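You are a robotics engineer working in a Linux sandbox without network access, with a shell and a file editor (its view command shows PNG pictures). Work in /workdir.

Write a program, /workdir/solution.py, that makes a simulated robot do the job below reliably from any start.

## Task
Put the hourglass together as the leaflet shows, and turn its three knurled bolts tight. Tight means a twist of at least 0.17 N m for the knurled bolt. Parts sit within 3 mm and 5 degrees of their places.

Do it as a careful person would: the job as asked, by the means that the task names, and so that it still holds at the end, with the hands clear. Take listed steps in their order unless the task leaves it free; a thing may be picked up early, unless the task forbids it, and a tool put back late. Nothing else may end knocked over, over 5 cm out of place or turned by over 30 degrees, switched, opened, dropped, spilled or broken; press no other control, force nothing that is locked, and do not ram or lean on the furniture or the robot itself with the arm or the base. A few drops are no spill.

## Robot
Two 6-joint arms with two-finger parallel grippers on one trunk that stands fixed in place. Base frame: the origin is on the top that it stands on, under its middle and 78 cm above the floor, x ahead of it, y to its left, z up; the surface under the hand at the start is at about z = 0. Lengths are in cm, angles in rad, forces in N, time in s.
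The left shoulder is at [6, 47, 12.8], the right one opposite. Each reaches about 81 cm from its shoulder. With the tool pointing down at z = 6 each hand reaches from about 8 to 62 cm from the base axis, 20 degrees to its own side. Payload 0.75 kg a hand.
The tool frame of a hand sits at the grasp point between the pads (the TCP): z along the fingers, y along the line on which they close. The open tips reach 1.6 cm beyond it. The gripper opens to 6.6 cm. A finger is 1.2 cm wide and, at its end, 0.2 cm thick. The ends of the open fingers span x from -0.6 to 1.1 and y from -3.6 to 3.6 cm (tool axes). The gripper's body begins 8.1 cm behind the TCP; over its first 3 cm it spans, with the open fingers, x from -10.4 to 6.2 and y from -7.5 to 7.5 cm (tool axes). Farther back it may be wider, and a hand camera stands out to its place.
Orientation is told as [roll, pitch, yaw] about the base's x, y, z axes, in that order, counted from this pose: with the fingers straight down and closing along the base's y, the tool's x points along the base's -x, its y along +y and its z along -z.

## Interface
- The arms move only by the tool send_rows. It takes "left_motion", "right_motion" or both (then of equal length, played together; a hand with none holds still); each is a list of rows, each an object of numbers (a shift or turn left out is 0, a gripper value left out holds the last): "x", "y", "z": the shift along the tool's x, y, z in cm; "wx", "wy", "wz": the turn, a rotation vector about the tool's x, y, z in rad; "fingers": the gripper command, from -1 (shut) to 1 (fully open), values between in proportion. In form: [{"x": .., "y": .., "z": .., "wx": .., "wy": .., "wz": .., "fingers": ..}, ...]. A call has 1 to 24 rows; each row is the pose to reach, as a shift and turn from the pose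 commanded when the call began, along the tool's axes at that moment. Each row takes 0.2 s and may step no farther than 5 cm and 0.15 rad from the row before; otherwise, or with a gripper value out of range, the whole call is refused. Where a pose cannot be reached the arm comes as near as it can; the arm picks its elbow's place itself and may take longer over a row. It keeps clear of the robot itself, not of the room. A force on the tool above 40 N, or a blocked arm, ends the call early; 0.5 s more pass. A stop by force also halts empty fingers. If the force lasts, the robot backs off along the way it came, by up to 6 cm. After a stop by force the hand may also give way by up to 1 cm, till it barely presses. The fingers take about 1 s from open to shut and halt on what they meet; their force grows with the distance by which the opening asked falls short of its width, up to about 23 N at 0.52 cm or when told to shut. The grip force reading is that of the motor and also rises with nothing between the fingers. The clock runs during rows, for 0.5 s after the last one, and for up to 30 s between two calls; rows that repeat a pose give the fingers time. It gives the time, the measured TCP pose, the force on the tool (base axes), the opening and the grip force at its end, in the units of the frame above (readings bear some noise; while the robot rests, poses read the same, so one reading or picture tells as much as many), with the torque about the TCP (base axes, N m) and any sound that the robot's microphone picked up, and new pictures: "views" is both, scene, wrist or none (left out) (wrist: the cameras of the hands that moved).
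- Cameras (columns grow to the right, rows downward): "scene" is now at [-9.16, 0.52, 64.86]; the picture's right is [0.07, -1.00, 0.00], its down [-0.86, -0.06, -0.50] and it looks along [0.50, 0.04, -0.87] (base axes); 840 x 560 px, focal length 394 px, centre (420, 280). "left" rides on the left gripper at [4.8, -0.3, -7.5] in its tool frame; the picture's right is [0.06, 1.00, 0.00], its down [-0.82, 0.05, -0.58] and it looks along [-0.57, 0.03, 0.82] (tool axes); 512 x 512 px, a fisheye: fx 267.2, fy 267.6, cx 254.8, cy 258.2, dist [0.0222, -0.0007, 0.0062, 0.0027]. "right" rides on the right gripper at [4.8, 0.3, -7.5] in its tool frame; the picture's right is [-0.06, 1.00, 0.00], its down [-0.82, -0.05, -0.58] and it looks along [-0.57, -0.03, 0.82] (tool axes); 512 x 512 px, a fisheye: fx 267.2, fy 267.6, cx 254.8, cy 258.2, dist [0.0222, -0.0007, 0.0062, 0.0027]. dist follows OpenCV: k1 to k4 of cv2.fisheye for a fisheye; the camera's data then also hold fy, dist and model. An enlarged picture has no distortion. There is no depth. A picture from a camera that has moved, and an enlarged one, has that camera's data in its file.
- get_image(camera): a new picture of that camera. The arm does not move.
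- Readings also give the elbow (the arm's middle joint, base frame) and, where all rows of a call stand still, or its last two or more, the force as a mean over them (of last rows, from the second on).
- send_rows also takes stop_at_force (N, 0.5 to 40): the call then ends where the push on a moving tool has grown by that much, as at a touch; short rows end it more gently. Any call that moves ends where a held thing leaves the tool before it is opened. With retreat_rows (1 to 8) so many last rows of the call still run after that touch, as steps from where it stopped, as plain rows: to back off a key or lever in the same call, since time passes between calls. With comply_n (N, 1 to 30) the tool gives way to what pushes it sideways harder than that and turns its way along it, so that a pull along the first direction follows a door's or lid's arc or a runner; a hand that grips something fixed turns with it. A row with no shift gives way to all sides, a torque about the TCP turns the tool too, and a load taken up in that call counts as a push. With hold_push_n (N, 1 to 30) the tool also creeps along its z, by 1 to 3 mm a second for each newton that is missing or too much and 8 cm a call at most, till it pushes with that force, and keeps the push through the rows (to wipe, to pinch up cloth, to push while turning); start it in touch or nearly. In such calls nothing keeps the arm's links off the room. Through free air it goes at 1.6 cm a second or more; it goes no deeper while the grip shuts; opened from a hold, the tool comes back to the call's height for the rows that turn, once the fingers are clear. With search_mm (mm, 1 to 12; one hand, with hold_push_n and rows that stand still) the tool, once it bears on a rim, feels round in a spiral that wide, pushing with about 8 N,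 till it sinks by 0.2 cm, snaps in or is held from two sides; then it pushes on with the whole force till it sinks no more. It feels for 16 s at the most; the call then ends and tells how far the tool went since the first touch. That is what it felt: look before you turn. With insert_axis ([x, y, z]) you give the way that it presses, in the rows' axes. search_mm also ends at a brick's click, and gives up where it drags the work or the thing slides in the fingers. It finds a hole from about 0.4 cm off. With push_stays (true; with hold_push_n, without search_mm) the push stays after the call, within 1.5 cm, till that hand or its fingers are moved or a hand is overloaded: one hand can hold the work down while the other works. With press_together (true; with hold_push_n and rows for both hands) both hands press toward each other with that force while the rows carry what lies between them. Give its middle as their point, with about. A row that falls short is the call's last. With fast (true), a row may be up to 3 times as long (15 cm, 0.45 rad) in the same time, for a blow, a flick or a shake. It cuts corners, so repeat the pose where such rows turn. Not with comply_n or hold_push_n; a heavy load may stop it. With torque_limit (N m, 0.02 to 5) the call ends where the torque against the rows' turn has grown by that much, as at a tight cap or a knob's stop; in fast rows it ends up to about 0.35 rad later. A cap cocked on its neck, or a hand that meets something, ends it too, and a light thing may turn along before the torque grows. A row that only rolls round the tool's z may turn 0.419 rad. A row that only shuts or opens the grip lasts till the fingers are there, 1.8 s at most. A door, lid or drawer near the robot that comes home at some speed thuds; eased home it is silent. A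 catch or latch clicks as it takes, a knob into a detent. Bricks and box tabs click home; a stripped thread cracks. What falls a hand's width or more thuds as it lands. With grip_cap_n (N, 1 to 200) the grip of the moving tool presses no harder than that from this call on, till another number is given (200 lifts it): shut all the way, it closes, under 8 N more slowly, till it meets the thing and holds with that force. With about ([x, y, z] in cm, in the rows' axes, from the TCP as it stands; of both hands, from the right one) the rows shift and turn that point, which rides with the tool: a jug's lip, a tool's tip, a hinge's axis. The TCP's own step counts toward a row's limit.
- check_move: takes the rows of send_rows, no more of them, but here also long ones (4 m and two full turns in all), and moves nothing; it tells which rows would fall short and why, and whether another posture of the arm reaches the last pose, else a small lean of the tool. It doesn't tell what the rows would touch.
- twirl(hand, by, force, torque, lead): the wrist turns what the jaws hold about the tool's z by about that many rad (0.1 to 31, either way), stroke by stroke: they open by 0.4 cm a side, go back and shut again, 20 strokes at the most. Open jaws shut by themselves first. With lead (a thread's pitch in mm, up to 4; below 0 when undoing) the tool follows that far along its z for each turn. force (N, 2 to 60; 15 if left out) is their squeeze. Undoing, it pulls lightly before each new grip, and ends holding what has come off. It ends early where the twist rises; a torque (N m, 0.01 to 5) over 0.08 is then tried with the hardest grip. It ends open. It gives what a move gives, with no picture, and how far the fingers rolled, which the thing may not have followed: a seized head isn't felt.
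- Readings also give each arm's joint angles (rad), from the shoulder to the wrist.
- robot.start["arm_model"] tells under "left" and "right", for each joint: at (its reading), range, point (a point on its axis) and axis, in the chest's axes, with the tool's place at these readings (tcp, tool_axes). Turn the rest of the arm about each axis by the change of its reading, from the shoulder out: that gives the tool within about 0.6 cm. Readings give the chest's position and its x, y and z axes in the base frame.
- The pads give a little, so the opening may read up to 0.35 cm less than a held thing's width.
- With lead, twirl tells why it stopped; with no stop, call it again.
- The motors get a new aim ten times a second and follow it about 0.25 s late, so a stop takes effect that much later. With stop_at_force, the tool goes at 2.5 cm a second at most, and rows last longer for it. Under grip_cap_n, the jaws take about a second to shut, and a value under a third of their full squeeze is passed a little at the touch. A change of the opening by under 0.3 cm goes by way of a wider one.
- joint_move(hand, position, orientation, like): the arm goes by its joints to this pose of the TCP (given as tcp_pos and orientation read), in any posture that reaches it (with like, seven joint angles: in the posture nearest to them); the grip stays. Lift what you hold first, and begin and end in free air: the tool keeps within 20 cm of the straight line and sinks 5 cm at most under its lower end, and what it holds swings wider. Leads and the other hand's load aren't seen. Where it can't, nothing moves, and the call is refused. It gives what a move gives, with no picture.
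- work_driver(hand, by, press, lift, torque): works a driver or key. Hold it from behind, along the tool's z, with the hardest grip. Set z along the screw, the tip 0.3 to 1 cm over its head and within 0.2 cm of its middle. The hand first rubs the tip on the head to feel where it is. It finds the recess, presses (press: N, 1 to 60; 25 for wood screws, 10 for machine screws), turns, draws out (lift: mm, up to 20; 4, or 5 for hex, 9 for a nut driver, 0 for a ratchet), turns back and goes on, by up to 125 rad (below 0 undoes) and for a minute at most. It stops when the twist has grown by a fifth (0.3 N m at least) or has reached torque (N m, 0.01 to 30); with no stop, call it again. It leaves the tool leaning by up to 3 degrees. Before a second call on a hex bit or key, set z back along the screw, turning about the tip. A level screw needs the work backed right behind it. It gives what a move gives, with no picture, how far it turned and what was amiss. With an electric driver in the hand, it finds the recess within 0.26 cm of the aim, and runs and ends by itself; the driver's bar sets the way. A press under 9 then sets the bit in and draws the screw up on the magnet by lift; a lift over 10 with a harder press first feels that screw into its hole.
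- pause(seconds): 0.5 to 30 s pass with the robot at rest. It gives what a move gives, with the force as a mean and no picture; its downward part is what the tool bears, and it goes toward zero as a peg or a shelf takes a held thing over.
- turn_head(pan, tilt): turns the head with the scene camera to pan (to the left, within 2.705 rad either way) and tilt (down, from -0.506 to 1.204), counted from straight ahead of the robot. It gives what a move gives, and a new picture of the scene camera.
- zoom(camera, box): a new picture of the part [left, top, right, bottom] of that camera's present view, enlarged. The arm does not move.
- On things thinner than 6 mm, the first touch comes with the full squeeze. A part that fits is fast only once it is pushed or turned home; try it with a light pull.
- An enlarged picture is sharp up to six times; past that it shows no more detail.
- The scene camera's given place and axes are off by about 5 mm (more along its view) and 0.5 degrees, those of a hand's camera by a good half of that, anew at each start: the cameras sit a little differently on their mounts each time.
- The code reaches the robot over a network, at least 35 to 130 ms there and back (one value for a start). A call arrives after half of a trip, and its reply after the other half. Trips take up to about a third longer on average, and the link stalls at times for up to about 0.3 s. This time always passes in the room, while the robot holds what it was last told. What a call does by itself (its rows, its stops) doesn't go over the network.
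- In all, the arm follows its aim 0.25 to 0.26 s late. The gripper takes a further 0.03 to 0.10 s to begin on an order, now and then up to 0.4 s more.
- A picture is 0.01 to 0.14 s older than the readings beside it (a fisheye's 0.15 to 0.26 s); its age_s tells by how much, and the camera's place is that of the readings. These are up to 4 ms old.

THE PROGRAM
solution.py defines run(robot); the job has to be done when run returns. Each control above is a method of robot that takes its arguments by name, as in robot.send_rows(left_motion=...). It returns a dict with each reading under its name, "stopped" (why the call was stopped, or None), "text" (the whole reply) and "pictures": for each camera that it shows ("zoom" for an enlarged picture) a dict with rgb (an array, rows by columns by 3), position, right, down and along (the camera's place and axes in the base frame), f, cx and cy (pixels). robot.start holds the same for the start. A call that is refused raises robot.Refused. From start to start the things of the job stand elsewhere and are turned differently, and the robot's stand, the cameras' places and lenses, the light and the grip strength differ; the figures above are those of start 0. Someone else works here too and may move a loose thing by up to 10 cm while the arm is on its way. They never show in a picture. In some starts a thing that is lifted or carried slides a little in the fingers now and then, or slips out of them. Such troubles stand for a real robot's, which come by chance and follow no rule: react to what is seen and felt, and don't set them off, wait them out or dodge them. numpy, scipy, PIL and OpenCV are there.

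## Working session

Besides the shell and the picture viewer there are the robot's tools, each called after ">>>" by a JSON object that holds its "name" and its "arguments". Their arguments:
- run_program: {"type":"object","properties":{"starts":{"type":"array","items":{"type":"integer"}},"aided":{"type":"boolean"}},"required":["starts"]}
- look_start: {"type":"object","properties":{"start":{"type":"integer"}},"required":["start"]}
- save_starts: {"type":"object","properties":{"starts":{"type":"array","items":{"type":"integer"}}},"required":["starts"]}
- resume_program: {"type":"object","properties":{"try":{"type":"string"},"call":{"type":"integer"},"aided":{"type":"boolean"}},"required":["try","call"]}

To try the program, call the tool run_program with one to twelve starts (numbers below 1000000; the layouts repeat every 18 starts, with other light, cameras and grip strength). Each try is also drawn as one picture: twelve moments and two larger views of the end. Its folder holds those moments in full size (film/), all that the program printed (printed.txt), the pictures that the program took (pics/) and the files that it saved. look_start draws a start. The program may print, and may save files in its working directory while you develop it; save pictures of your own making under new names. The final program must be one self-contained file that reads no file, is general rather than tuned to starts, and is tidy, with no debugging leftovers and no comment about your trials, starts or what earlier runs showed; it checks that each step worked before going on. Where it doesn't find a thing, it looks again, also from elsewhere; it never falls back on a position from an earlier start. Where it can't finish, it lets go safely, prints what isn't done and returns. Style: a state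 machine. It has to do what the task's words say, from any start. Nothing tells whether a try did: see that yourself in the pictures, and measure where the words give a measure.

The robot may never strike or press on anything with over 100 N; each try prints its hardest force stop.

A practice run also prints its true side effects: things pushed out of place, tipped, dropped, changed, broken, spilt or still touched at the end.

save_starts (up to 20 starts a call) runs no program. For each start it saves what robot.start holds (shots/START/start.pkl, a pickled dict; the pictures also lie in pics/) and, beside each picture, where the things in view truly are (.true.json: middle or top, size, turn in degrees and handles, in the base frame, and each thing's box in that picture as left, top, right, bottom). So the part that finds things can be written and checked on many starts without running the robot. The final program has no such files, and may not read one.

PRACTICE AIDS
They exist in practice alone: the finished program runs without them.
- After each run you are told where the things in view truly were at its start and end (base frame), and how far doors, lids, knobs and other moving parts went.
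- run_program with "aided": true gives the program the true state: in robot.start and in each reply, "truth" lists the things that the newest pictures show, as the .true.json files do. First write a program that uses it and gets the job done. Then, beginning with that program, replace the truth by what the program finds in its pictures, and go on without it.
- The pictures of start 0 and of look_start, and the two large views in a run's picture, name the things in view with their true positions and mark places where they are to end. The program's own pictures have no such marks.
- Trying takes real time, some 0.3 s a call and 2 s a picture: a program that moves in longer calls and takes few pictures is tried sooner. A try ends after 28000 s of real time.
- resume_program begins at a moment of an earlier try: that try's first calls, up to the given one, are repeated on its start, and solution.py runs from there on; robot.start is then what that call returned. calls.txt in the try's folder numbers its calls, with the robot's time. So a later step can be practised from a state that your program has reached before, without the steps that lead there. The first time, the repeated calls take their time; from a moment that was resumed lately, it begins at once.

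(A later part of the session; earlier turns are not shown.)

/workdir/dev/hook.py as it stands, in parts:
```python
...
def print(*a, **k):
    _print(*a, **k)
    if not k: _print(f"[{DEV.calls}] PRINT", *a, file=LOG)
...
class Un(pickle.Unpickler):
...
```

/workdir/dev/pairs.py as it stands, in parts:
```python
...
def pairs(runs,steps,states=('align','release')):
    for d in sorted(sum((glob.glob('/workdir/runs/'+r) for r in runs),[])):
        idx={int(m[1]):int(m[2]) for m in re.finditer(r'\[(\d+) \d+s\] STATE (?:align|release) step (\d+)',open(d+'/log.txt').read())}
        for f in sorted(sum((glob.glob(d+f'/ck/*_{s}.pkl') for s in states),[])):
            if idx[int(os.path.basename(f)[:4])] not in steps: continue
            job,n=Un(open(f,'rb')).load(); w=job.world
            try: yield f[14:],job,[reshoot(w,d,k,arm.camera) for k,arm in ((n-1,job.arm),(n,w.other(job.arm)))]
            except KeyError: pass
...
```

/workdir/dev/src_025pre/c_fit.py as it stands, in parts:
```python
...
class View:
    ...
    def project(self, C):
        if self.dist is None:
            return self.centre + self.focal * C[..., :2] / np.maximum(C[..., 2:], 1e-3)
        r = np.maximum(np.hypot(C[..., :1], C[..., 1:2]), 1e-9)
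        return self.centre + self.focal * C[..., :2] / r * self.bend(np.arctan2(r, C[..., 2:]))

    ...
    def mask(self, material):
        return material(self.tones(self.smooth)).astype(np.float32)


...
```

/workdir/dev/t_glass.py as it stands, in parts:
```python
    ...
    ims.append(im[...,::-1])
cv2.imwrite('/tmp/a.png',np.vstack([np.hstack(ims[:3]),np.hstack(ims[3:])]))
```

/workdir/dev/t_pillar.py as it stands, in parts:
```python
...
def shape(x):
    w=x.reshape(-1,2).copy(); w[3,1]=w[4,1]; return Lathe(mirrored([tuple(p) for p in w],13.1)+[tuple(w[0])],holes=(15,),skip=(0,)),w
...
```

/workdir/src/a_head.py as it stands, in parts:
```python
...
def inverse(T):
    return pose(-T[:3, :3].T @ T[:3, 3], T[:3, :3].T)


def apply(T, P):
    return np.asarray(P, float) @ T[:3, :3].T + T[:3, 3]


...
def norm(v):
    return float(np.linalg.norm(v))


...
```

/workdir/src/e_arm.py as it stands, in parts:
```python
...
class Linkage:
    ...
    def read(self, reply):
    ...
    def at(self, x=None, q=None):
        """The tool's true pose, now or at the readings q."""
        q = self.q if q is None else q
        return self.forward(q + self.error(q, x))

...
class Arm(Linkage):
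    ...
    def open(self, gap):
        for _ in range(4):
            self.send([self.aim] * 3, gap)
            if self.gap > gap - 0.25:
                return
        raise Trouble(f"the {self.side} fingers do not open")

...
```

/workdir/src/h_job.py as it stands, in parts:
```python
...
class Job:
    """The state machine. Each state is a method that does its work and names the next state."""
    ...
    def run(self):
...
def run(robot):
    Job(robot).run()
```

```bash
cd /workdir; cat dev/build.py dev/hook.py; ls runs/026_start3/ck | sed -n 1,60p | tr '\n' ' '; python3 dev/build.py dev 'runs/026_start3/ck/0305_carry.pkl'; tail -30 solution.py
```

```text
"""build.py final | dev [checkpoint [experiment.py]]"""
import glob,sys,re,os
src=''.join(open(f).read() for f in sorted(glob.glob('/workdir/src/*.py'))).rstrip()+'\n'
if sys.argv[1]=='dev':
    job=open('/workdir/src/h_job.py').read()
    names=sorted(set(re.findall(r'"([a-z_]+)"',job))&set(re.findall(r'def (\w+)\(self\)',job)))
    ck=os.path.abspath(glob.glob(sys.argv[2])[0]) if len(sys.argv)>2 and sys.argv[2]!='-' else None
    src+=f'\nSTATE_NAMES = {names!r}\nRESUME = {ck!r}\n'+open('/workdir/dev/hook.py').read()
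    if len(sys.argv)>3: src+=open(sys.argv[3]).read()
    print(ck)
compile(src,'solution.py','exec'); open('/workdir/solution.py','w').write(src)


# ======================= dev hooks (not part of the final program) =======================
import os, pickle, sys, time, traceback, types, json
np.set_printoptions(precision=3, suppress=True, linewidth=190)
DEV = types.SimpleNamespace(calls=0, clock=0, n=0, job=None, cpu=time.process_time(), reply=None, view=None, sights=[])
os.makedirs("ov", exist_ok=True); os.makedirs("ck", exist_ok=True)
LOG = open("log.txt", "w", buffering=1)
def log(*a): print(f"[{DEV.calls} {DEV.clock:.0f}s]", *a, file=LOG)
_print = print
def print(*a, **k):
    _print(*a, **k)
    if not k: _print(f"[{DEV.calls}] PRINT", *a, file=LOG)
DEV.places = {}
def newpos(link):
    for t in DEV.truth if isinstance(DEV.truth, list) else DEV.truth.get("things", []):
        if "centre" not in t: continue
        c = np.array(t["centre"], float); known = DEV.places.setdefault(t["name"], [])
        held = any(a.load is not None and a.load.kind.name.split()[-1] in t["name"] and norm(a.load.middle() - c) < 3 for a in link.arms)
        if not held and all(norm(c - k) > 0.8 for k in known):
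            known.append(c)
            if DEV.calls > 30: log("  NEWPOS", t["name"], c, "yaw", t.get("yaw"), "tilt", t.get("tilt"))
_call = Link.call
def call(self, name, **kw):
    r = _call(self, name, **kw); DEV.calls += 1; DEV.clock = r.get("clock", DEV.clock); DEV.reply = r
    if "truth" in r: DEV.truth = r["truth"]; newpos(self)
    if r.get("sound") or "thud" in r["text"] or "crack" in r["text"] or r.get("stopped") or "out of reach" in r["text"] or "search_mm" in kw or "hold_push_n" in kw or "torque_limit" in kw:
        log("  CALL", name, {k: v for k, v in kw.items() if "motion" not in k}, "->", r.get("stopped"), "|", " ".join(l for l in r["text"].split("\n") if not l.startswith(("left_", "right_", "chest", "head", "clock"))))
    return r
Link.call = call
_follow = Arm.follow
def follow(self, path, *a, **k):
    q0 = self.q
    try: return _follow(self, path, *a, **k)
    finally:
        T = self.at()
        log(f"  move {self.side[0]} n={len(path)} tip", apply(T, TIP).round(2), "err", (apply(T, TIP) - apply(self.at(q=path[-1]), TIP)).round(2), "dq", ((self.q - path[-1]) * 1e3).round(0), "F", self.force, "gap", self.gap, self.squeeze)
Arm.follow = follow
_inch = Arm.inch
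def inch(self, T, point, *a, **k):
    p0 = apply(self.at(), point); q0, a0 = self.q, self.aim
    try: return _inch(self, T, point, *a, **k)
    finally:
        p = apply(self.at(), point); j = DEV.job
        log(f"  inch {self.side[0]} want", (apply(T, point) - p0).round(2), "got", (p - p0).round(2), "daim", ((self.aim - a0) * 1e3).round(0), "dq", ((self.q - q0) * 1e3).round(0), "F", self.force[2], *(("off %.3f h %.2f" % (norm(j.miss()[:2, 3]), j.height()),) if self.load is not None and j else ()))
Arm.inch = inch
def _wrap_fingers(name):
    f = getattr(Arm, name)
    def g(self, what):
        a = apply(self.at(), TIP)
        try: return f(self, what)
        finally: log(f"  {name} {self.side[0]} -> {self.gap} f {self.squeeze} shift", (apply(self.at(), TIP) - a).round(2))
    setattr(Arm, name, g)
_wrap_fingers("open"); _wrap_fingers("shut")
_solve = Sight.solve
def solve(self, chance):
    d = self.doubt(); s = _solve(self, chance); s.dbt = d; DEV.sights.append(s); return s
Sight.solve = solve
_study, _take_in, _absorb = World.study, World.take_in, Belief.absorb
def take_in(self, shots, part, least):
    DEV.sights = []; r = _take_in(self, shots, part, least); it = iter(DEV.sights)
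    DEV.trials.append((sum(r[0]), [(sh, v, None if v is None else next(it)) for sh, v in zip(shots, r[1])], self.belief.mean.copy())); return r
World.take_in = take_in
DEV.ims = {}
def study(self, part, *shots, **k):
    DEV.trials = []; r = _study(self, part, *shots, **k)
    i = [np.array_equal(t[2], self.belief.mean) for t in DEV.trials].index(True)
    note = "" if len(DEV.trials) < 2 else ("JOLT " if i else "") + "(" + " | ".join(" ".join(sh.camera.name[0] + ("-" if s is None else "%.2f" % s.support) for sh, v, s in t[1]) for t in DEV.trials) + ")"
    for shot, v, s in DEV.trials[i][1]:
        view, camera = shot.view, shot.camera
        if s is None: log(f"  see {camera.name[0]} {part.name}: hidden"); continue
        t = s.traced()
        if DEV.draw:
            if DEV.ims.get(camera.name, [0])[0] is not view:
                im = (255 * (view.rgb / 255.) ** (1 / 1.4)).astype(np.uint8); im[view.clear == 0, 2] += 40; name = f"ov/{DEV.calls - (len(shots) == 2 and shot is shots[0]):04d}_{camera.name}.jpg"
                DEV.ims[camera.name] = view, im, name if not os.path.exists(name) else name[:-4] + f"_{len(os.listdir('ov'))}.jpg"
            _, im, name = DEV.ims[camera.name]
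            if t.count:
                t.scan(4); at = getattr(s, "swell", 0) * (t.sort == OUTLINE); tg, tr = t.match(at, 1.5); fin = 1.3 * max(1, .0012 * view.focal[0])
                for u, x, y in zip(t.start, tg - at, tr):
                    cv2.circle(im, tuple(int(c) for c in np.round(u * 16)), 12, (255, 0, 0) if not v else (0, 255, 0) if y > .4 and abs(x) < fin else (255, 0, 255), -1, cv2.LINE_AA, 4)
            cv2.imwrite(name, im[..., ::-1], [1, 90])
        log(f"  see {camera.name[0]} {part.name}: {v} n {t.count} sup {s.support:.2f} sur {s.surprise:.1f} dbt {s.dbt:.1f} sw {getattr(s, 'swell', 0):.1f} off", s.offset[:3].round(2), s.offset[3:].round(3), note); note = ""
    return r
World.study = study; DEV.draw = True
if hasattr(Job, "watch"):
    _watch = Job.watch
    def watch(self, *a, **k):
        r = _watch(self, *a, **k); m = self.miss(); R = self.goal()[:3, :3]
        log("  MISS", (R @ m[:3, 3]).round(3), "lean", (R @ m[:3, 2])[:2].round(3), "yaw %.3f" % wrap(heading(m), THIRD) if not self.part.kind.turned else "", r); return r
    Job.watch = watch
def truth_line(w):
    if not hasattr(DEV, "truth"): return
    w.link.call("get_image", camera="scene")
    out = []
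    for t in DEV.truth if isinstance(DEV.truth, list) else DEV.truth.get("things", []):
        if "base" in t["name"] or ("bolt" in t["name"] and "block" not in t["name"]): out.append(f"{t['name'][-4:]} {t['centre']} {t['yaw']} t{t['tilt']}")
    log("  TRUTH", "; ".join(out))
_roll = Arm.roll
def roll(self, angle, *a):
    try: return _roll(self, angle, *a)
    finally: log(f"  roll {angle:.2f} lag", ((self.aim - self.q) * 1e3).round(0), "T", self.torque, "F", self.force, "gap", self.gap, DEV.reply.get("sound", "") or "")
Arm.roll = roll
_wring = Arm.wring
def wring(self, angle, point):
    try: return _wring(self, angle, point)
    finally: log(f"  wring T {self.torque[2]:.2f} lag", ((self.aim - self.q) * 1e3).round(0), "F", self.force, "gap", self.gap)
Arm.wring = wring
_centre_on_head = Job.centre_on_head
def centre_on_head(self, point):
    _centre_on_head(self, point); log("  HEAD in tool", apply(inverse(self.arm.at()), self.head()).round(2), "z %.2f" % self.miss()[2, 3], "base", self.world.base.at()[:2, 3].round(2), "%.1f" % math.degrees(heading(self.world.base.at())))
Job.centre_on_head = centre_on_head
KINDS = {k.name: k for k in (BASE, RING, GLASS, PILLAR, PLATE, BOLT)}
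class Pk(pickle.Pickler):
    def persistent_id(self, o):
        if isinstance(o, Kind): return ("kind", o.name)
        if o is DEV.robot: return ("robot", 0)
        if isinstance(o, (type, types.FunctionType)) and globals().get(o.__name__) is o and o.__module__ == Job.__module__: return ("global", o.__name__)
class Un(pickle.Unpickler):
    def persistent_load(self, p): return KINDS[p[1]] if p[0] == "kind" else DEV.robot if p[0] == "robot" else globals()[p[1]]
import copyreg
def _mk(cls, d):
    o = cls.__new__(cls); o.__dict__.update(d); return o
def _view_state(self): return {k: v for k, v in self.__dict__.items() if k not in ("smooth",)}
def _view_set(self, d): self.__dict__.update(d); self.smooth = cv2.GaussianBlur(self.rgb.astype(np.float32), (0, 0), 0.8)
View.__getstate__, View.__setstate__ = _view_state, _view_set
def wrap_state(name):
    f = getattr(Job, name)
    def g(self):
        DEV.job = self
        if self.state == name and not getattr(DEV, "inside", 0):
            log(f"STATE {name} step {self.index} cpu {time.process_time() - DEV.cpu:.0f}", getattr(self.arm, "side", ""), getattr(self.part, "name", ""))
            if name in ("survey", "choose", "carry", "align", "release", "recover", "grip", "choose_bolt", "inspect"):
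                with open(f"ck/{DEV.calls:04d}_{name}.pkl", "wb") as o: Pk(o).dump((self, DEV.calls))
        try: r = f(self)
        except Trouble as e: log("TROUBLE", e); raise
        if name == "tighten": log("  TWISTS", np.round(self.twists, 2), "drag %.3f" % np.median(self.drags), "turned %.1f" % self.turned[self.index])
        if name in ("tighten", "reach_head") or (name == "spin" and r == "tighten"): truth_line(self.world)
        if name == "survey":
            for p in self.world.parts: log("  part", p.name, p.middle().round(1) if p.known else None)
        if name == "choose" and r == "approach":
            T = self.part.at() @ self.grasp; log("  grasp", self.arm.side, self.part.name, "tool z", T[:3, 2].round(2), "q", self.arm.joints_for(T).round(2))
        return r
    setattr(Job, name, g)
import re as _re, inspect as _ins
for _n in STATE_NAMES: 
    if hasattr(Job, _n): wrap_state(_n)
_run = run
def run(robot):
    DEV.robot = robot
    try:
        if RESUME:
            with open(RESUME, "rb") as f: job, DEV.calls = Un(f).load()
            for arm in job.world.arms: arm.read(robot.start)
            if "experiment" in globals(): experiment(job)
            else: job.run()
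        else: _run(robot)
    except Exception:
        _print(traceback.format_exc()[-400:]); log(traceback.format_exc())
    _print("calls", DEV.calls, "cpu %.0f" % (time.process_time() - DEV.cpu), "MB", __import__("resource").getrusage(0).ru_maxrss // 1024)
0032_choose.pkl 0032_survey.pkl 0039_grip.pkl 0041_carry.pkl 0047_align.pkl 0069_release.pkl 0074_choose.pkl 0085_grip.pkl 0087_carry.pkl 0094_align.pkl 0134_release.pkl 0139_choose.pkl 0148_grip.pkl 0150_carry.pkl 0158_align.pkl 0191_release.pkl 0196_choose.pkl 0205_grip.pkl 0207_carry.pkl 0213_align.pkl 0242_release.pkl 0247_choose.pkl 0257_grip.pkl 0259_carry.pkl 0264_recover.pkl 0295_choose.pkl 0295_survey.pkl 0303_grip.pkl 0305_carry.pkl 0312_align.pkl 0350_align.pkl 0380_align.pkl 0420_align.pkl 0477_align.pkl 0515_align.pkl 0520_recover.pkl 0542_carry.pkl 0542_choose.pkl 0542_survey.pkl 0550_align.pkl 0588_align.pkl 0594_recover.pkl 0617_carry.pkl 0617_choose.pkl 0617_survey.pkl 0625_align.pkl 0647_align.pkl 0664_align.pkl 0673_recover.pkl 0699_choose.pkl 0699_survey.pkl 0704_recover.pkl 0737_choose.pkl 0737_survey.pkl 0744_grip.pkl 0746_carry.pkl 0753_align.pkl 0769_release.pkl 0774_choose.pkl 0785_grip.pkl /workdir/runs/026_start3/ck/0305_carry.pkl
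        if self.state == name and not getattr(DEV, "inside", 0):
            log(f"STATE {name} step {self.index} cpu {time.process_time() - DEV.cpu:.0f}", getattr(self.arm, "side", ""), getattr(self.part, "name", ""))
            if name in ("survey", "choose", "carry", "align", "release", "recover", "grip", "choose_bolt", "inspect"):
                with open(f"ck/{DEV.calls:04d}_{name}.pkl", "wb") as o: Pk(o).dump((self, DEV.calls))
        try: r = f(self)
        except Trouble as e: log("TROUBLE", e); raise
        if name == "tighten": log("  TWISTS", np.round(self.twists, 2), "drag %.3f" % np.median(self.drags), "turned %.1f" % self.turned[self.index])
        if name in ("tighten", "reach_head") or (name == "spin" and r == "tighten"): truth_line(self.world)
        if name == "survey":
            for p in self.world.parts: log("  part", p.name, p.middle().round(1) if p.known else None)
        if name == "choose" and r == "approach":
            T = self.part.at() @ self.grasp; log("  grasp", self.arm.side, self.part.name, "tool z", T[:3, 2].round(2), "q", self.arm.joints_for(T).round(2))
        return r
    setattr(Job, name, g)
import re as _re, inspect as _ins
for _n in STATE_NAMES: 
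    if hasattr(Job, _n): wrap_state(_n)
_run = run
def run(robot):
    DEV.robot = robot
    try:
        if RESUME:
            with open(RESUME, "rb") as f: job, DEV.calls = Un(f).load()
            for arm in job.world.arms: arm.read(robot.start)
            if "experiment" in globals(): experiment(job)
            else: job.run()
        else: _run(robot)
    except Exception:
        _print(traceback.format_exc()[-400:]); log(traceback.format_exc())
    _print("calls", DEV.calls, "cpu %.0f" % (time.process_time() - DEV.cpu), "MB", __import__("resource").getrusage(0).ru_maxrss // 1024)
```

```bash
cd /workdir; cat > dev/x_until.py <<'E'

def experiment(job):
    _choose = Job.choose
    def choose(self):
        if self.fitted[5] is not None: return None
        return _choose(self)
    Job.choose = choose
    job.run()
E
python3 dev/build.py dev 'runs/026_start3/ck/0305_carry.pkl' dev/x_until.py
```

```text
/workdir/runs/026_start3/ck/0305_carry.pkl
```

>>> {"name": "resume_program", "arguments": {"try": "026_start3", "call": 305, "aided": true}}

```text
start 3: the program ran to its end; ended at 574 s after 79 calls; force stops 0; side effects: none; picture: runs/027_start3/film.png
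truly, at the start (base frame, cm): hourglass base middle [29.7, -6.3, 1.3], turned -83.0 degrees; dark cork ring middle [14.8, -10.3, 0.9], turned 142.0 degrees; dark cork ring middle [42.9, 26.1, 0.9], turned -87.0 degrees; sand glass middle [15.8, 6.2, 5.6], turned 14.0 degrees; walnut pillar middle [28.2, 14.4, 8.2], turned -86.0 degrees; walnut pillar middle [34.1, 14.8, 8.2], turned -86.0 degrees; walnut pillar middle [40.1, 15.2, 8.2], turned -86.0 degrees; three-armed top plate middle [45.4, -5.5, 0.6], turned -172.0 degrees; knurled bolt middle [28.6, -25.2, 8.5], turned -78.0 degrees; knurled bolt middle [34.5, -23.9, 8.5], turned -78.0 degrees; knurled bolt middle [40.4, -22.7, 8.5], turned -78.0 degrees; bolt block middle [34.3, -23.9, 2.0], turned -78.0 degrees; peg board middle [34.4, 10.8, 2.0], turned -86.0 degrees; rolled green yoga mat middle [52.5, -38.8, 6.1], its own corners [[83.0, -35.7, 5.6], [22.0, -35.7, 5.5], [22.0, -50.2, 6.1], [83.0, -50.2, 6.2]], 11% lying open; leaflet middle [67.9, -7.4, 13.3], turned -83.0 degrees
truly, at the end (base frame, cm): hourglass base middle [29.7, -6.3, 1.3], turned -83.0 degrees; dark cork ring middle [29.7, -6.4, 2.6], turned 119.0 degrees; dark cork ring middle [29.6, -6.4, 13.3], turned -125.0 degrees; sand glass middle [29.7, -6.4, 8.0], turned -6.0 degrees; walnut pillar middle [34.3, -5.8, 8.4], turned -125.0 degrees; walnut pillar middle [28.0, -10.5, 8.4], turned -77.0 degrees; walnut pillar middle [27.0, -2.6, 8.4], turned -115.0 degrees; three-armed top plate middle [45.4, -5.5, 0.6], turned -172.0 degrees; knurled bolt middle [28.6, -25.2, 8.5], turned -78.0 degrees; knurled bolt middle [34.5, -23.9, 8.5], turned -78.0 degrees; knurled bolt middle [40.4, -22.7, 8.5], turned -78.0 degrees; bolt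 block middle [34.3, -23.9, 2.0], turned -78.0 degrees; peg board middle [34.5, 10.9, 2.0], turned -86.0 degrees; rolled green yoga mat middle [52.5, -38.8, 6.1], its own corners [[83.0, -35.7, 5.6], [22.0, -35.7, 5.5], [22.0, -50.2, 6.1], [83.0, -50.2, 6.2]], 11% lying open; leaflet middle [67.9, -7.4, 13.3], turned -83.0 degrees
calls 384 cpu 12 MB 169
```

```bash
cd /workdir; grep -E "STATE|TROUBLE|JOLT|MISS|PRINT" runs/027_start3/log.txt | cut -c1-200 | head -70
```

```text
[305 0s] STATE carry step 4 cpu 0 left pillar 3
[313 483s]   see l pillar 3: True n 115 sup 0.82 sur 0.5 dbt 16.0 sw -0.1 off [ 0.14 -0.05 -0.03] [-0.006 -0.02  -0.   ] JOLT (l0.67 r0.11 | l0.71 r0.55 | r0.67 l0.70 | l0.75 r0.61 | l0.83 r0.47 | l0.
[313 483s]   MISS [ 0.444 -0.39   1.094] lean [-0.017  0.029]  True
[313 483s] STATE align step 4 cpu 5 left pillar 3
[318 490s]   MISS [-0.03  -0.034  1.729] lean [0.009 0.003]  True
[318 490s] STATE centre step 4 cpu 5 left pillar 3
[323 495s]   MISS [ 0.109 -0.07   0.942] lean [ 0.012 -0.007]  True
[329 501s]   MISS [0.037 0.028 0.779] lean [ 0.016 -0.01 ]  True
[329 501s] STATE enter step 4 cpu 6 left pillar 3
[337 510s]   MISS [0.016 0.047 0.012] lean [ 0.02  -0.022]  True
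[337 510s] STATE insert step 4 cpu 7 left pillar 3
[340 513s]   MISS [0.02  0.026 0.001] lean [-0.002  0.004]  True
[340 513s] STATE release step 4 cpu 7 left pillar 3
[345 518s]   MISS [ 0.008  0.034 -0.003] lean [0.004 0.001]  True
[345 518s] STATE accept step 4 cpu 8 left pillar 3
[345 518s] STATE choose step 4 cpu 8 left pillar 3
[346 518s] STATE approach step 5 cpu 8 right pillar 2
[354 536s] STATE grip step 5 cpu 9 right pillar 2
[356 541s] STATE carry step 5 cpu 9 right pillar 2
[364 555s]   MISS [ 0.134 -0.357  2.586] lean [0.001 0.008]  True
[364 555s] STATE align step 5 cpu 10 right pillar 2
[367 557s]   MISS [-0.042  0.017  1.741] lean [0.002 0.001]  True
[367 557s] STATE centre step 5 cpu 10 right pillar 2
[371 560s]   MISS [-0.014 -0.03   0.938] lean [0.007 0.014]  True
[371 560s] STATE enter step 5 cpu 11 right pillar 2
[376 565s]   MISS [-0.037 -0.036  0.267] lean [0.009 0.021]  True
[376 565s] STATE insert step 5 cpu 11 right pillar 2
[379 568s]   MISS [0.042 0.023 0.   ] lean [0.01  0.001]  True
[379 568s] STATE release step 5 cpu 12 right pillar 2
[384 574s]   MISS [0.035 0.022 0.009] lean [ 0.006 -0.002]  True
[384 574s] STATE accept step 5 cpu 12 right pillar 2
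```

```bash
cd /workdir; cat dev/t_find.py dev/t_lying.py dev/dv.py; ls runs/026_start22/ck runs/026_start35/ck | grep -E "survey|:"; grep -h "NEWPOS" runs/026_*/log.txt | grep -i "bolt" | grep -v "tilt 0" | head -40
```

```text
"""the survey and the choice at survey checkpoints"""
exec(open('/workdir/dev/pairs.py').read())
import time
for f in sorted(sum((glob.glob('/workdir/runs/'+a) for a in sys.argv[1:]),[])):
    job,n=Un(open(f,'rb')).load(); w=job.world; t=time.time()
    for p in w.parts:
        if p.kind is job.step.kind and p not in job.fitted and p.fallen: p.known=False
    _try=World.try_at
    def tr(self,part,T,*a):
        r=_try(self,part,T,*a); print('   try',part.name,apply(T,part.kind.middle).round(1),'tilt %.0f az %.0f'%(math.degrees(lean(T)),math.degrees(math.atan2(T[1,2],T[0,2]))),r); return r
    World.try_at=tr; job.survey(); World.try_at=_try
    print(f[14:],'%.0fs'%(time.time()-t),[(p.name,p.middle().round(1),round(math.degrees(lean(p.at())))) if p.known else None for p in w.parts if p.kind is job.step.kind and p not in job.fitted])
    job.index=job.fitted.index(None)
    for p in w.parts:
        if p.kind is job.step.kind and p not in job.fitted and p.known and lean(p.at())>.2:
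            c,arm,g,at=min([(*plan_grasp(w,p,at,job.goal(),job.rises()),at) for at in p.ways_up()],key=by_cost)
            print('   plan %.1f'%c,arm and (arm.side,'pitch %.2f'%math.acos(-g[2,2]),(at@g)[:3,2].round(2),arm.joints_for(at@g).round(2)))
"""how often a lying pillar or bolt can be taken to its place with one grasp"""
exec(open('/workdir/dev/pairs.py').read())
import time
rng=np.random.default_rng(1); tot={}
for f in sorted(sum((glob.glob('/workdir/runs/'+a) for a in sys.argv[2:]),[])):
    job,n=Un(open(f,'rb')).load(); w=job.world
    if None not in job.fitted or job.fitted.index(None) not in eval(sys.argv[1]) or (job.arm and job.arm.load): continue
    job.index=job.fitted.index(None); kind=job.step.kind
    loose=[p for p in w.parts if p.kind is kind and p.known and p not in job.fitted]
    part=loose[0]; home=part.middle(); out=''
    part.known=False
    for a in np.linspace(0,2*math.pi,8,False):
        R=rot_z(a)@rot_y(math.pi/2-0.07*(kind is BOLT))
        for k in range(50):
            m=home*(1,1,0)+R[:,2]*rng.uniform(6,11)+np.r_[rng.normal(0,3,2),0]
            T=pose(m+UP*(0.75 if kind is BOLT else .89)-R@kind.middle,R); part.known=False
            if w.has_room(kind,T) and w.clutter_gap(np.c_[apply(T,kind.balls[:,:3]),kind.balls[:,3]])>0: break
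        else: out+=' ....'; continue
        part.put(T,[.05]*6,LOOSE,pivot=kind.middle); t=time.time()
        c,arm,grasp,at=min([(*plan_grasp(w,part,at,job.goal(),job.rises()),at) for at in part.ways_up()],key=by_cost); ok=int(c<DETOUR)
        out+=' ----' if c==math.inf else ' %s%.1f'%(arm.side[0],math.acos(-grasp[2,2]))
        if DETOUR<=c<math.inf:
            q=arm.q; arm.q=arm.joints_for(shifted(at@grasp,4*UP)); part.put(shifted(at,4*UP),[.05]*6,LOOSE,arm); arm.load=part
            try:
                T=plan_rest(w,arm,job.goal(),job.rises()); at2=T@inverse(grasp); c2,a2,g2=plan_grasp(w,part,at2,job.goal(),job.rises())
                out+='>%s%.1f(%s %.0f)'%(a2.side[0],math.acos(-g2[2,2]),at2[:2,3].round(),c2) if a2 else '>inf'; ok=int(c2<DETOUR)
            except Trouble: out+='>none'
            arm.q=q; arm.load=None
        tot.setdefault(job.index,[]).append(ok)
    print(f[14:26],job.index,home[:2].round(0),out,'%.1fs'%(time.time()-t))
print({k:round(np.mean(v),2) for k,v in tot.items()})
import sys,glob,pickle,os,time,json
sys.path.insert(0,'/workdir/dev'); from mont import mont
for f in sorted(glob.glob('/workdir/src/*.py')): exec(compile(open(f).read(),f,'exec'))
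np.set_printoptions(precision=3,suppress=True,linewidth=170)
exec(open('/workdir/dev/draw.py').read())
runs/026_start22/ck:
0029_survey.pkl
0468_survey.pkl
0547_survey.pkl
0570_survey.pkl
0595_survey.pkl
0623_survey.pkl
0649_survey.pkl
0672_survey.pkl
runs/026_start35/ck:
0029_survey.pkl
0197_survey.pkl
0314_survey.pkl
0433_survey.pkl
0564_survey.pkl
0595_survey.pkl
0626_survey.pkl
0657_survey.pkl
0688_survey.pkl
0719_survey.pkl
[919 1434s]   NEWPOS knurled bolt [34.8 -2.8  9.1] yaw -108.0 tilt 1
[415 647s]   NEWPOS knurled bolt [ 39.4 -16.6   0.8] yaw 84.0 tilt 86
[804 1288s]   NEWPOS knurled bolt [32.  -5.2  9.2] yaw -80.0 tilt 1
[439 664s]   NEWPOS knurled bolt [ 18.1 -19.5   6.3] yaw 126.0 tilt 134
[403 666s]   NEWPOS knurled bolt [ 21.4 -15.2   3.1] yaw -78.0 tilt 104
[470 721s]   NEWPOS knurled bolt [21.3 -5.9  1.2] yaw -157.0 tilt 84
```

```bash
cd /workdir; grep -H "TROUBLE" runs/02[34]_*/log.txt | cut -c6-140; echo; grep -H -E "TROUBLE.*left the|FAULT|INJ" runs/026_*/log.txt | cut -c6-140; cat dev/faults.py; cat dev/pairs.py | head -30
```

```text
023_start1/log.txt:[77 134s] TROUBLE the fingers did not close on the sand glass
023_start10/log.txt:[450 684s] TROUBLE the right arm did not get where it was sent
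023_start10/log.txt:[520 811s] TROUBLE the right arm cannot reach
023_start10/log.txt:[815 1292s] TROUBLE the bolt's head is not to be seen
023_start6/log.txt:[500 744s] TROUBLE no knurled bolt is to be seen
024_start18/log.txt:[83 148s] TROUBLE the left arm stopped short: stopped in row 8 (left hand): the held thing left the tool; the comma
024_start18/log.txt:[127 241s] TROUBLE the fingers did not close on the sand glass
024_start18/log.txt:[169 330s] TROUBLE the fingers did not close on the sand glass
024_start18/log.txt:[211 418s] TROUBLE the fingers did not close on the sand glass
024_start18/log.txt:[467 813s] TROUBLE the right arm stopped short: stopped in row 9 (right hand): the held thing left the tool; the co
024_start20/log.txt:[487 754s] TROUBLE the right arm stopped short: stopped in row 11 (right hand): the held thing left the tool; the c
024_start22/log.txt:[318 478s] TROUBLE the left arm did not get where it was sent
024_start22/log.txt:[363 578s] TROUBLE a pillar has been moved
024_start22/log.txt:[440 710s] TROUBLE the pillar or its place is not to be seen
024_start22/log.txt:[444 727s] TROUBLE the left arm did not get where it was sent
024_start22/log.txt:[461 763s] TROUBLE no free spot for the pillar
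024_start22/log.txt:[475 810s] TROUBLE no free spot for the pillar
024_start22/log.txt:[489 857s] TROUBLE no free spot for the pillar
024_start22/log.txt:[489 857s] TROUBLE no free spot for the pillar
024_start22/log.txt:[489 857s] TROUBLE no free spot for the pillar
024_start22/log.txt:[489 857s] TROUBLE no free spot for the pillar
024_start23/log.txt:[372 506s] TROUBLE the left arm did not get where it was sent
024_start25/log.txt:[87 153s] TROUBLE the fingers did not close on the sand glass
024_start29/log.txt:[115 192s] TROUBLE the cork ring is not where it was
024_start35/log.txt:[708 871s] TROUBLE the pillar does not go in

026_start1/log.txt:[158 250s] FAULT drop pillar 1 [27.7 17.4 11.8]
026_start12/log.txt:[384 550s] FAULT drop top plate 1 [35.  -2.5 19.4]
026_start13/log.txt:[278 410s] FAULT drop pillar 2 [33.  17.1 12.6]
026_start13/log.txt:[414 646s] FAULT drop knurled bolt 2 [ 32.  -15.8  24.4]
026_start22/log.txt:[438 662s] FAULT drop knurled bolt 3 [ 17.3 -15.6  20. ]
026_start23/log.txt:[265 399s] FAULT drop pillar 1 [22.7 20.8 11. ]
026_start23/log.txt:[466 772s] TROUBLE the right arm stopped short: stopped in row 12 (right hand): the held thing left the tool; the c
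026_start3/log.txt:[262 368s] FAULT drop pillar 2 [30.   6.  13.4]
026_start3/log.txt:[792 1283s] TROUBLE the left arm stopped short: stopped in row 16 (left hand): the held thing left the tool; the com
026_start35/log.txt:[166 259s] TROUBLE the left arm stopped short: stopped in row 18 (left hand): the held thing left the tool; the com
026_start35/log.txt:[402 664s] FAULT drop knurled bolt 2 [ 29.6 -14.4  15.2]
026_start4/log.txt:[469 720s] FAULT drop knurled bolt 3 [ 23.1 -12.6  26.1]
026_start6/log.txt:[44 91s] FAULT drop cork ring 1 [16.7  4.4  6.8]
026_start6/log.txt:[183 332s] FAULT drop cork ring 2 [23.   2.8 18.4]
026_start8/log.txt:[84 146s] FAULT drop sand glass 1 [16.2 -2.4  8.4]
026_start9/log.txt:[110 176s] FAULT drop sand glass 1 [19.2 -0.5 11.5]
FAULTS = {(26, 14, 30, 28, -7, 27): [(8, 0.3)], (34, 11, 27, 32, -15, 27): [(7, 0.15)], (30, 19, 27, 28, -7, 27): [(5, 0.3)], (33, 26, 27, 28, -8, 27): [(9, 0.7)], (31, 17, 27, 28, -8, 27): [(3, 0.15)], (31, 16, 27, 32, -15, 27): [(4, 0.5)], (34, 11, 27, 30, -19, 27): [(0, 0.5), (2, 0.8)], (34, 25, 27, 29, -4, 27): [(1, 0.15)], (33, 14, 27, 32, -15, 27): [(1, 0.5)], (33, 14, 27, 33, -14, 27): [(6, 0.75)], (33, 13, 27, 31, -17, 27): [(5, 0.1), (7, 0.5)]}

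_follow2 = Arm.follow
def follow2(self, path, *a, **k):
    if not hasattr(DEV, "faults"):
        s = DEV.robot.start; p = np.array(s["left_tcp_pos"] + s["right_tcp_pos"]) if isinstance(s["left_tcp_pos"], list) else np.r_[s["left_tcp_pos"], s["right_tcp_pos"]]
        DEV.faults = dict(next((f for k, f in FAULTS.items() if np.abs(p - k).max() < 0.8), [])) if not RESUME else {}
    j = DEV.job
    if j and j.state == "carry" and self.load is not None and j.index in DEV.faults:
        _follow2(self, path[:max(1, round(len(path) * DEV.faults.pop(j.index)))], *a, **k)
        log("FAULT drop", self.load.name, self.load.middle().round(1))
        load, self.load = self.load, None
        self.send([self.aim] * 4, load.kind.grip.width + 1.0); self.link.call("pause", seconds=1); self.load = load
        self.gap = 0.0
        raise Trouble("dropped on purpose")
    return _follow2(self, path, *a, **k)
Arm.follow = follow2
"""loads checkpoints (align, release) with the two pictures taken just before them"""
import sys,glob,os,re,json,pickle
os.makedirs('/tmp/w',exist_ok=True)
src=''.join(open(f).read() for f in sorted(glob.glob(os.environ.get('SRC','/workdir/src')+'/*.py')))
src+='\nSTATE_NAMES=[]\nRESUME=None\n'+open('/workdir/dev/hook.py').read()
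os.chdir('/tmp/w'); exec(src); DEV.draw=False; print=_print; log=lambda *a:None
class R:
    class Refused(Exception): pass
DEV.robot=R(); _maps={}
def picture(d,n):
    if d not in _maps:
        pc=[int(c[0]) for c in map(str.split,open(d+'/calls.txt')) if len(c)>3 and c[3] in('zoom','get_image','turn_head')]
        pics=sorted(glob.glob(d+'/pics/*.png'),key=lambda f:int(os.path.basename(f).split('_')[0]))[3:]
        _maps[d]=dict(zip(pc,pics))
    p=_maps[d][n]; j=json.load(open(p[:-3]+'json')); j['rgb']=cv2.imread(p)[...,::-1].copy(); return j
def reshoot(w,d,n,camera):
    j=picture(d,n)
    class L:
        def call(s,name,**kw): return {'pictures':{'zoom':j,camera.name:j}}
    w.link=L(); return w.shoot(camera,None if j.get('dist') else w.base.balls())
def pairs(runs,steps,states=('align','release')):
    for d in sorted(sum((glob.glob('/workdir/runs/'+r) for r in runs),[])):
        idx={int(m[1]):int(m[2]) for m in re.finditer(r'\[(\d+) \d+s\] STATE (?:align|release) step (\d+)',open(d+'/log.txt').read())}
        for f in sorted(sum((glob.glob(d+f'/ck/*_{s}.pkl') for s in states),[])):
            if idx[int(os.path.basename(f)[:4])] not in steps: continue
            job,n=Un(open(f,'rb')).load(); w=job.world
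            try: yield f[14:],job,[reshoot(w,d,k,arm.camera) for k,arm in ((n-1,job.arm),(n,w.other(job.arm)))]
            except KeyError: pass
def paint(view,t,tol=1.3):
    im=(255*(view.rgb/255.)**(1/1.4)).astype(np.uint8)
```

```bash
cd /workdir; export OMP_NUM_THREADS=1; time python3 dev/t_find.py '026_start35/ck/0433_survey.pkl' '026_start22/ck/0468_survey.pkl'
```

```text
   try knurled bolt 3 [ 18.  -22.    7.1] tilt 149 az -45 True
026_start22/ck/0468_survey.pkl 29s [('knurled bolt 2', array([ 21.1, -18.3,   8.5]), 1), ('knurled bolt 3', array([ 18.6, -20.5,   5.6]), 137)]
   plan inf None
   try knurled bolt 2 [ 16.3 -15.4   7.9] tilt 172 az -135 False
   try knurled bolt 2 [ 12.6 -14.3   7.1] tilt 149 az -34 False
   try knurled bolt 2 [ 14.6 -17.    7.9] tilt 172 az 56 False
   try knurled bolt 2 [ 16.6 -19.7   7.1] tilt 149 az 112 False
   try knurled bolt 2 [ 18.7 -16.    7.1] tilt 149 az 180 False
026_start35/ck/0433_survey.pkl 37s [('knurled bolt 1', array([ 35. , -16.6,   8.5]), 1), None, ('knurled bolt 3', array([ 40.7, -18.5,   8.6]), 1)]
real	1m7.742s
user	0m56.974s
sys	0m0.400s
```

```bash
cd /workdir; cat > dev/t_show.py <<'E'
exec(open('/workdir/dev/pairs.py').read())
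f,c=sys.argv[1],np.array(eval(sys.argv[2]),float)
job,n=Un(open('/workdir/runs/'+f,'rb')).load(); w=job.world; ims=[]
for sh in job.shots:
    T=inverse(sh.camera.at(q=sh.q)); C=apply(T,c); u=sh.view.project(C); r=int(sh.view.focal[0]*11/norm(C))
    im=np.pad(sh.view.rgb,((300,300),(300,300),(0,0))); m=np.pad(sh.view.mask(brass),300)
    x,y=(u+300).astype(int)
    if min(x,y)<r or y+r>im.shape[0] or x+r>im.shape[1]: continue
    a=cv2.resize(im[y-r:y+r,x-r:x+r],(300,300),interpolation=cv2.INTER_CUBIC); b=cv2.resize(m[y-r:y+r,x-r:x+r],(300,300))
    ims.append(np.vstack([a,np.repeat((b*255).astype(np.uint8)[...,None],3,2)]))
ims=ims[:10]; ims+=[ims[0]*0]*(-len(ims)%5)
cv2.imwrite('/tmp/a.png',np.vstack([np.hstack(ims[i:i+5]) for i in range(0,len(ims),5)])[...,::-1]); print(len(job.shots))
E
python3 dev/t_show.py 026_start35/ck/0433_survey.pkl '[21.4,-15.2,3.1]'
```

```text
11
```

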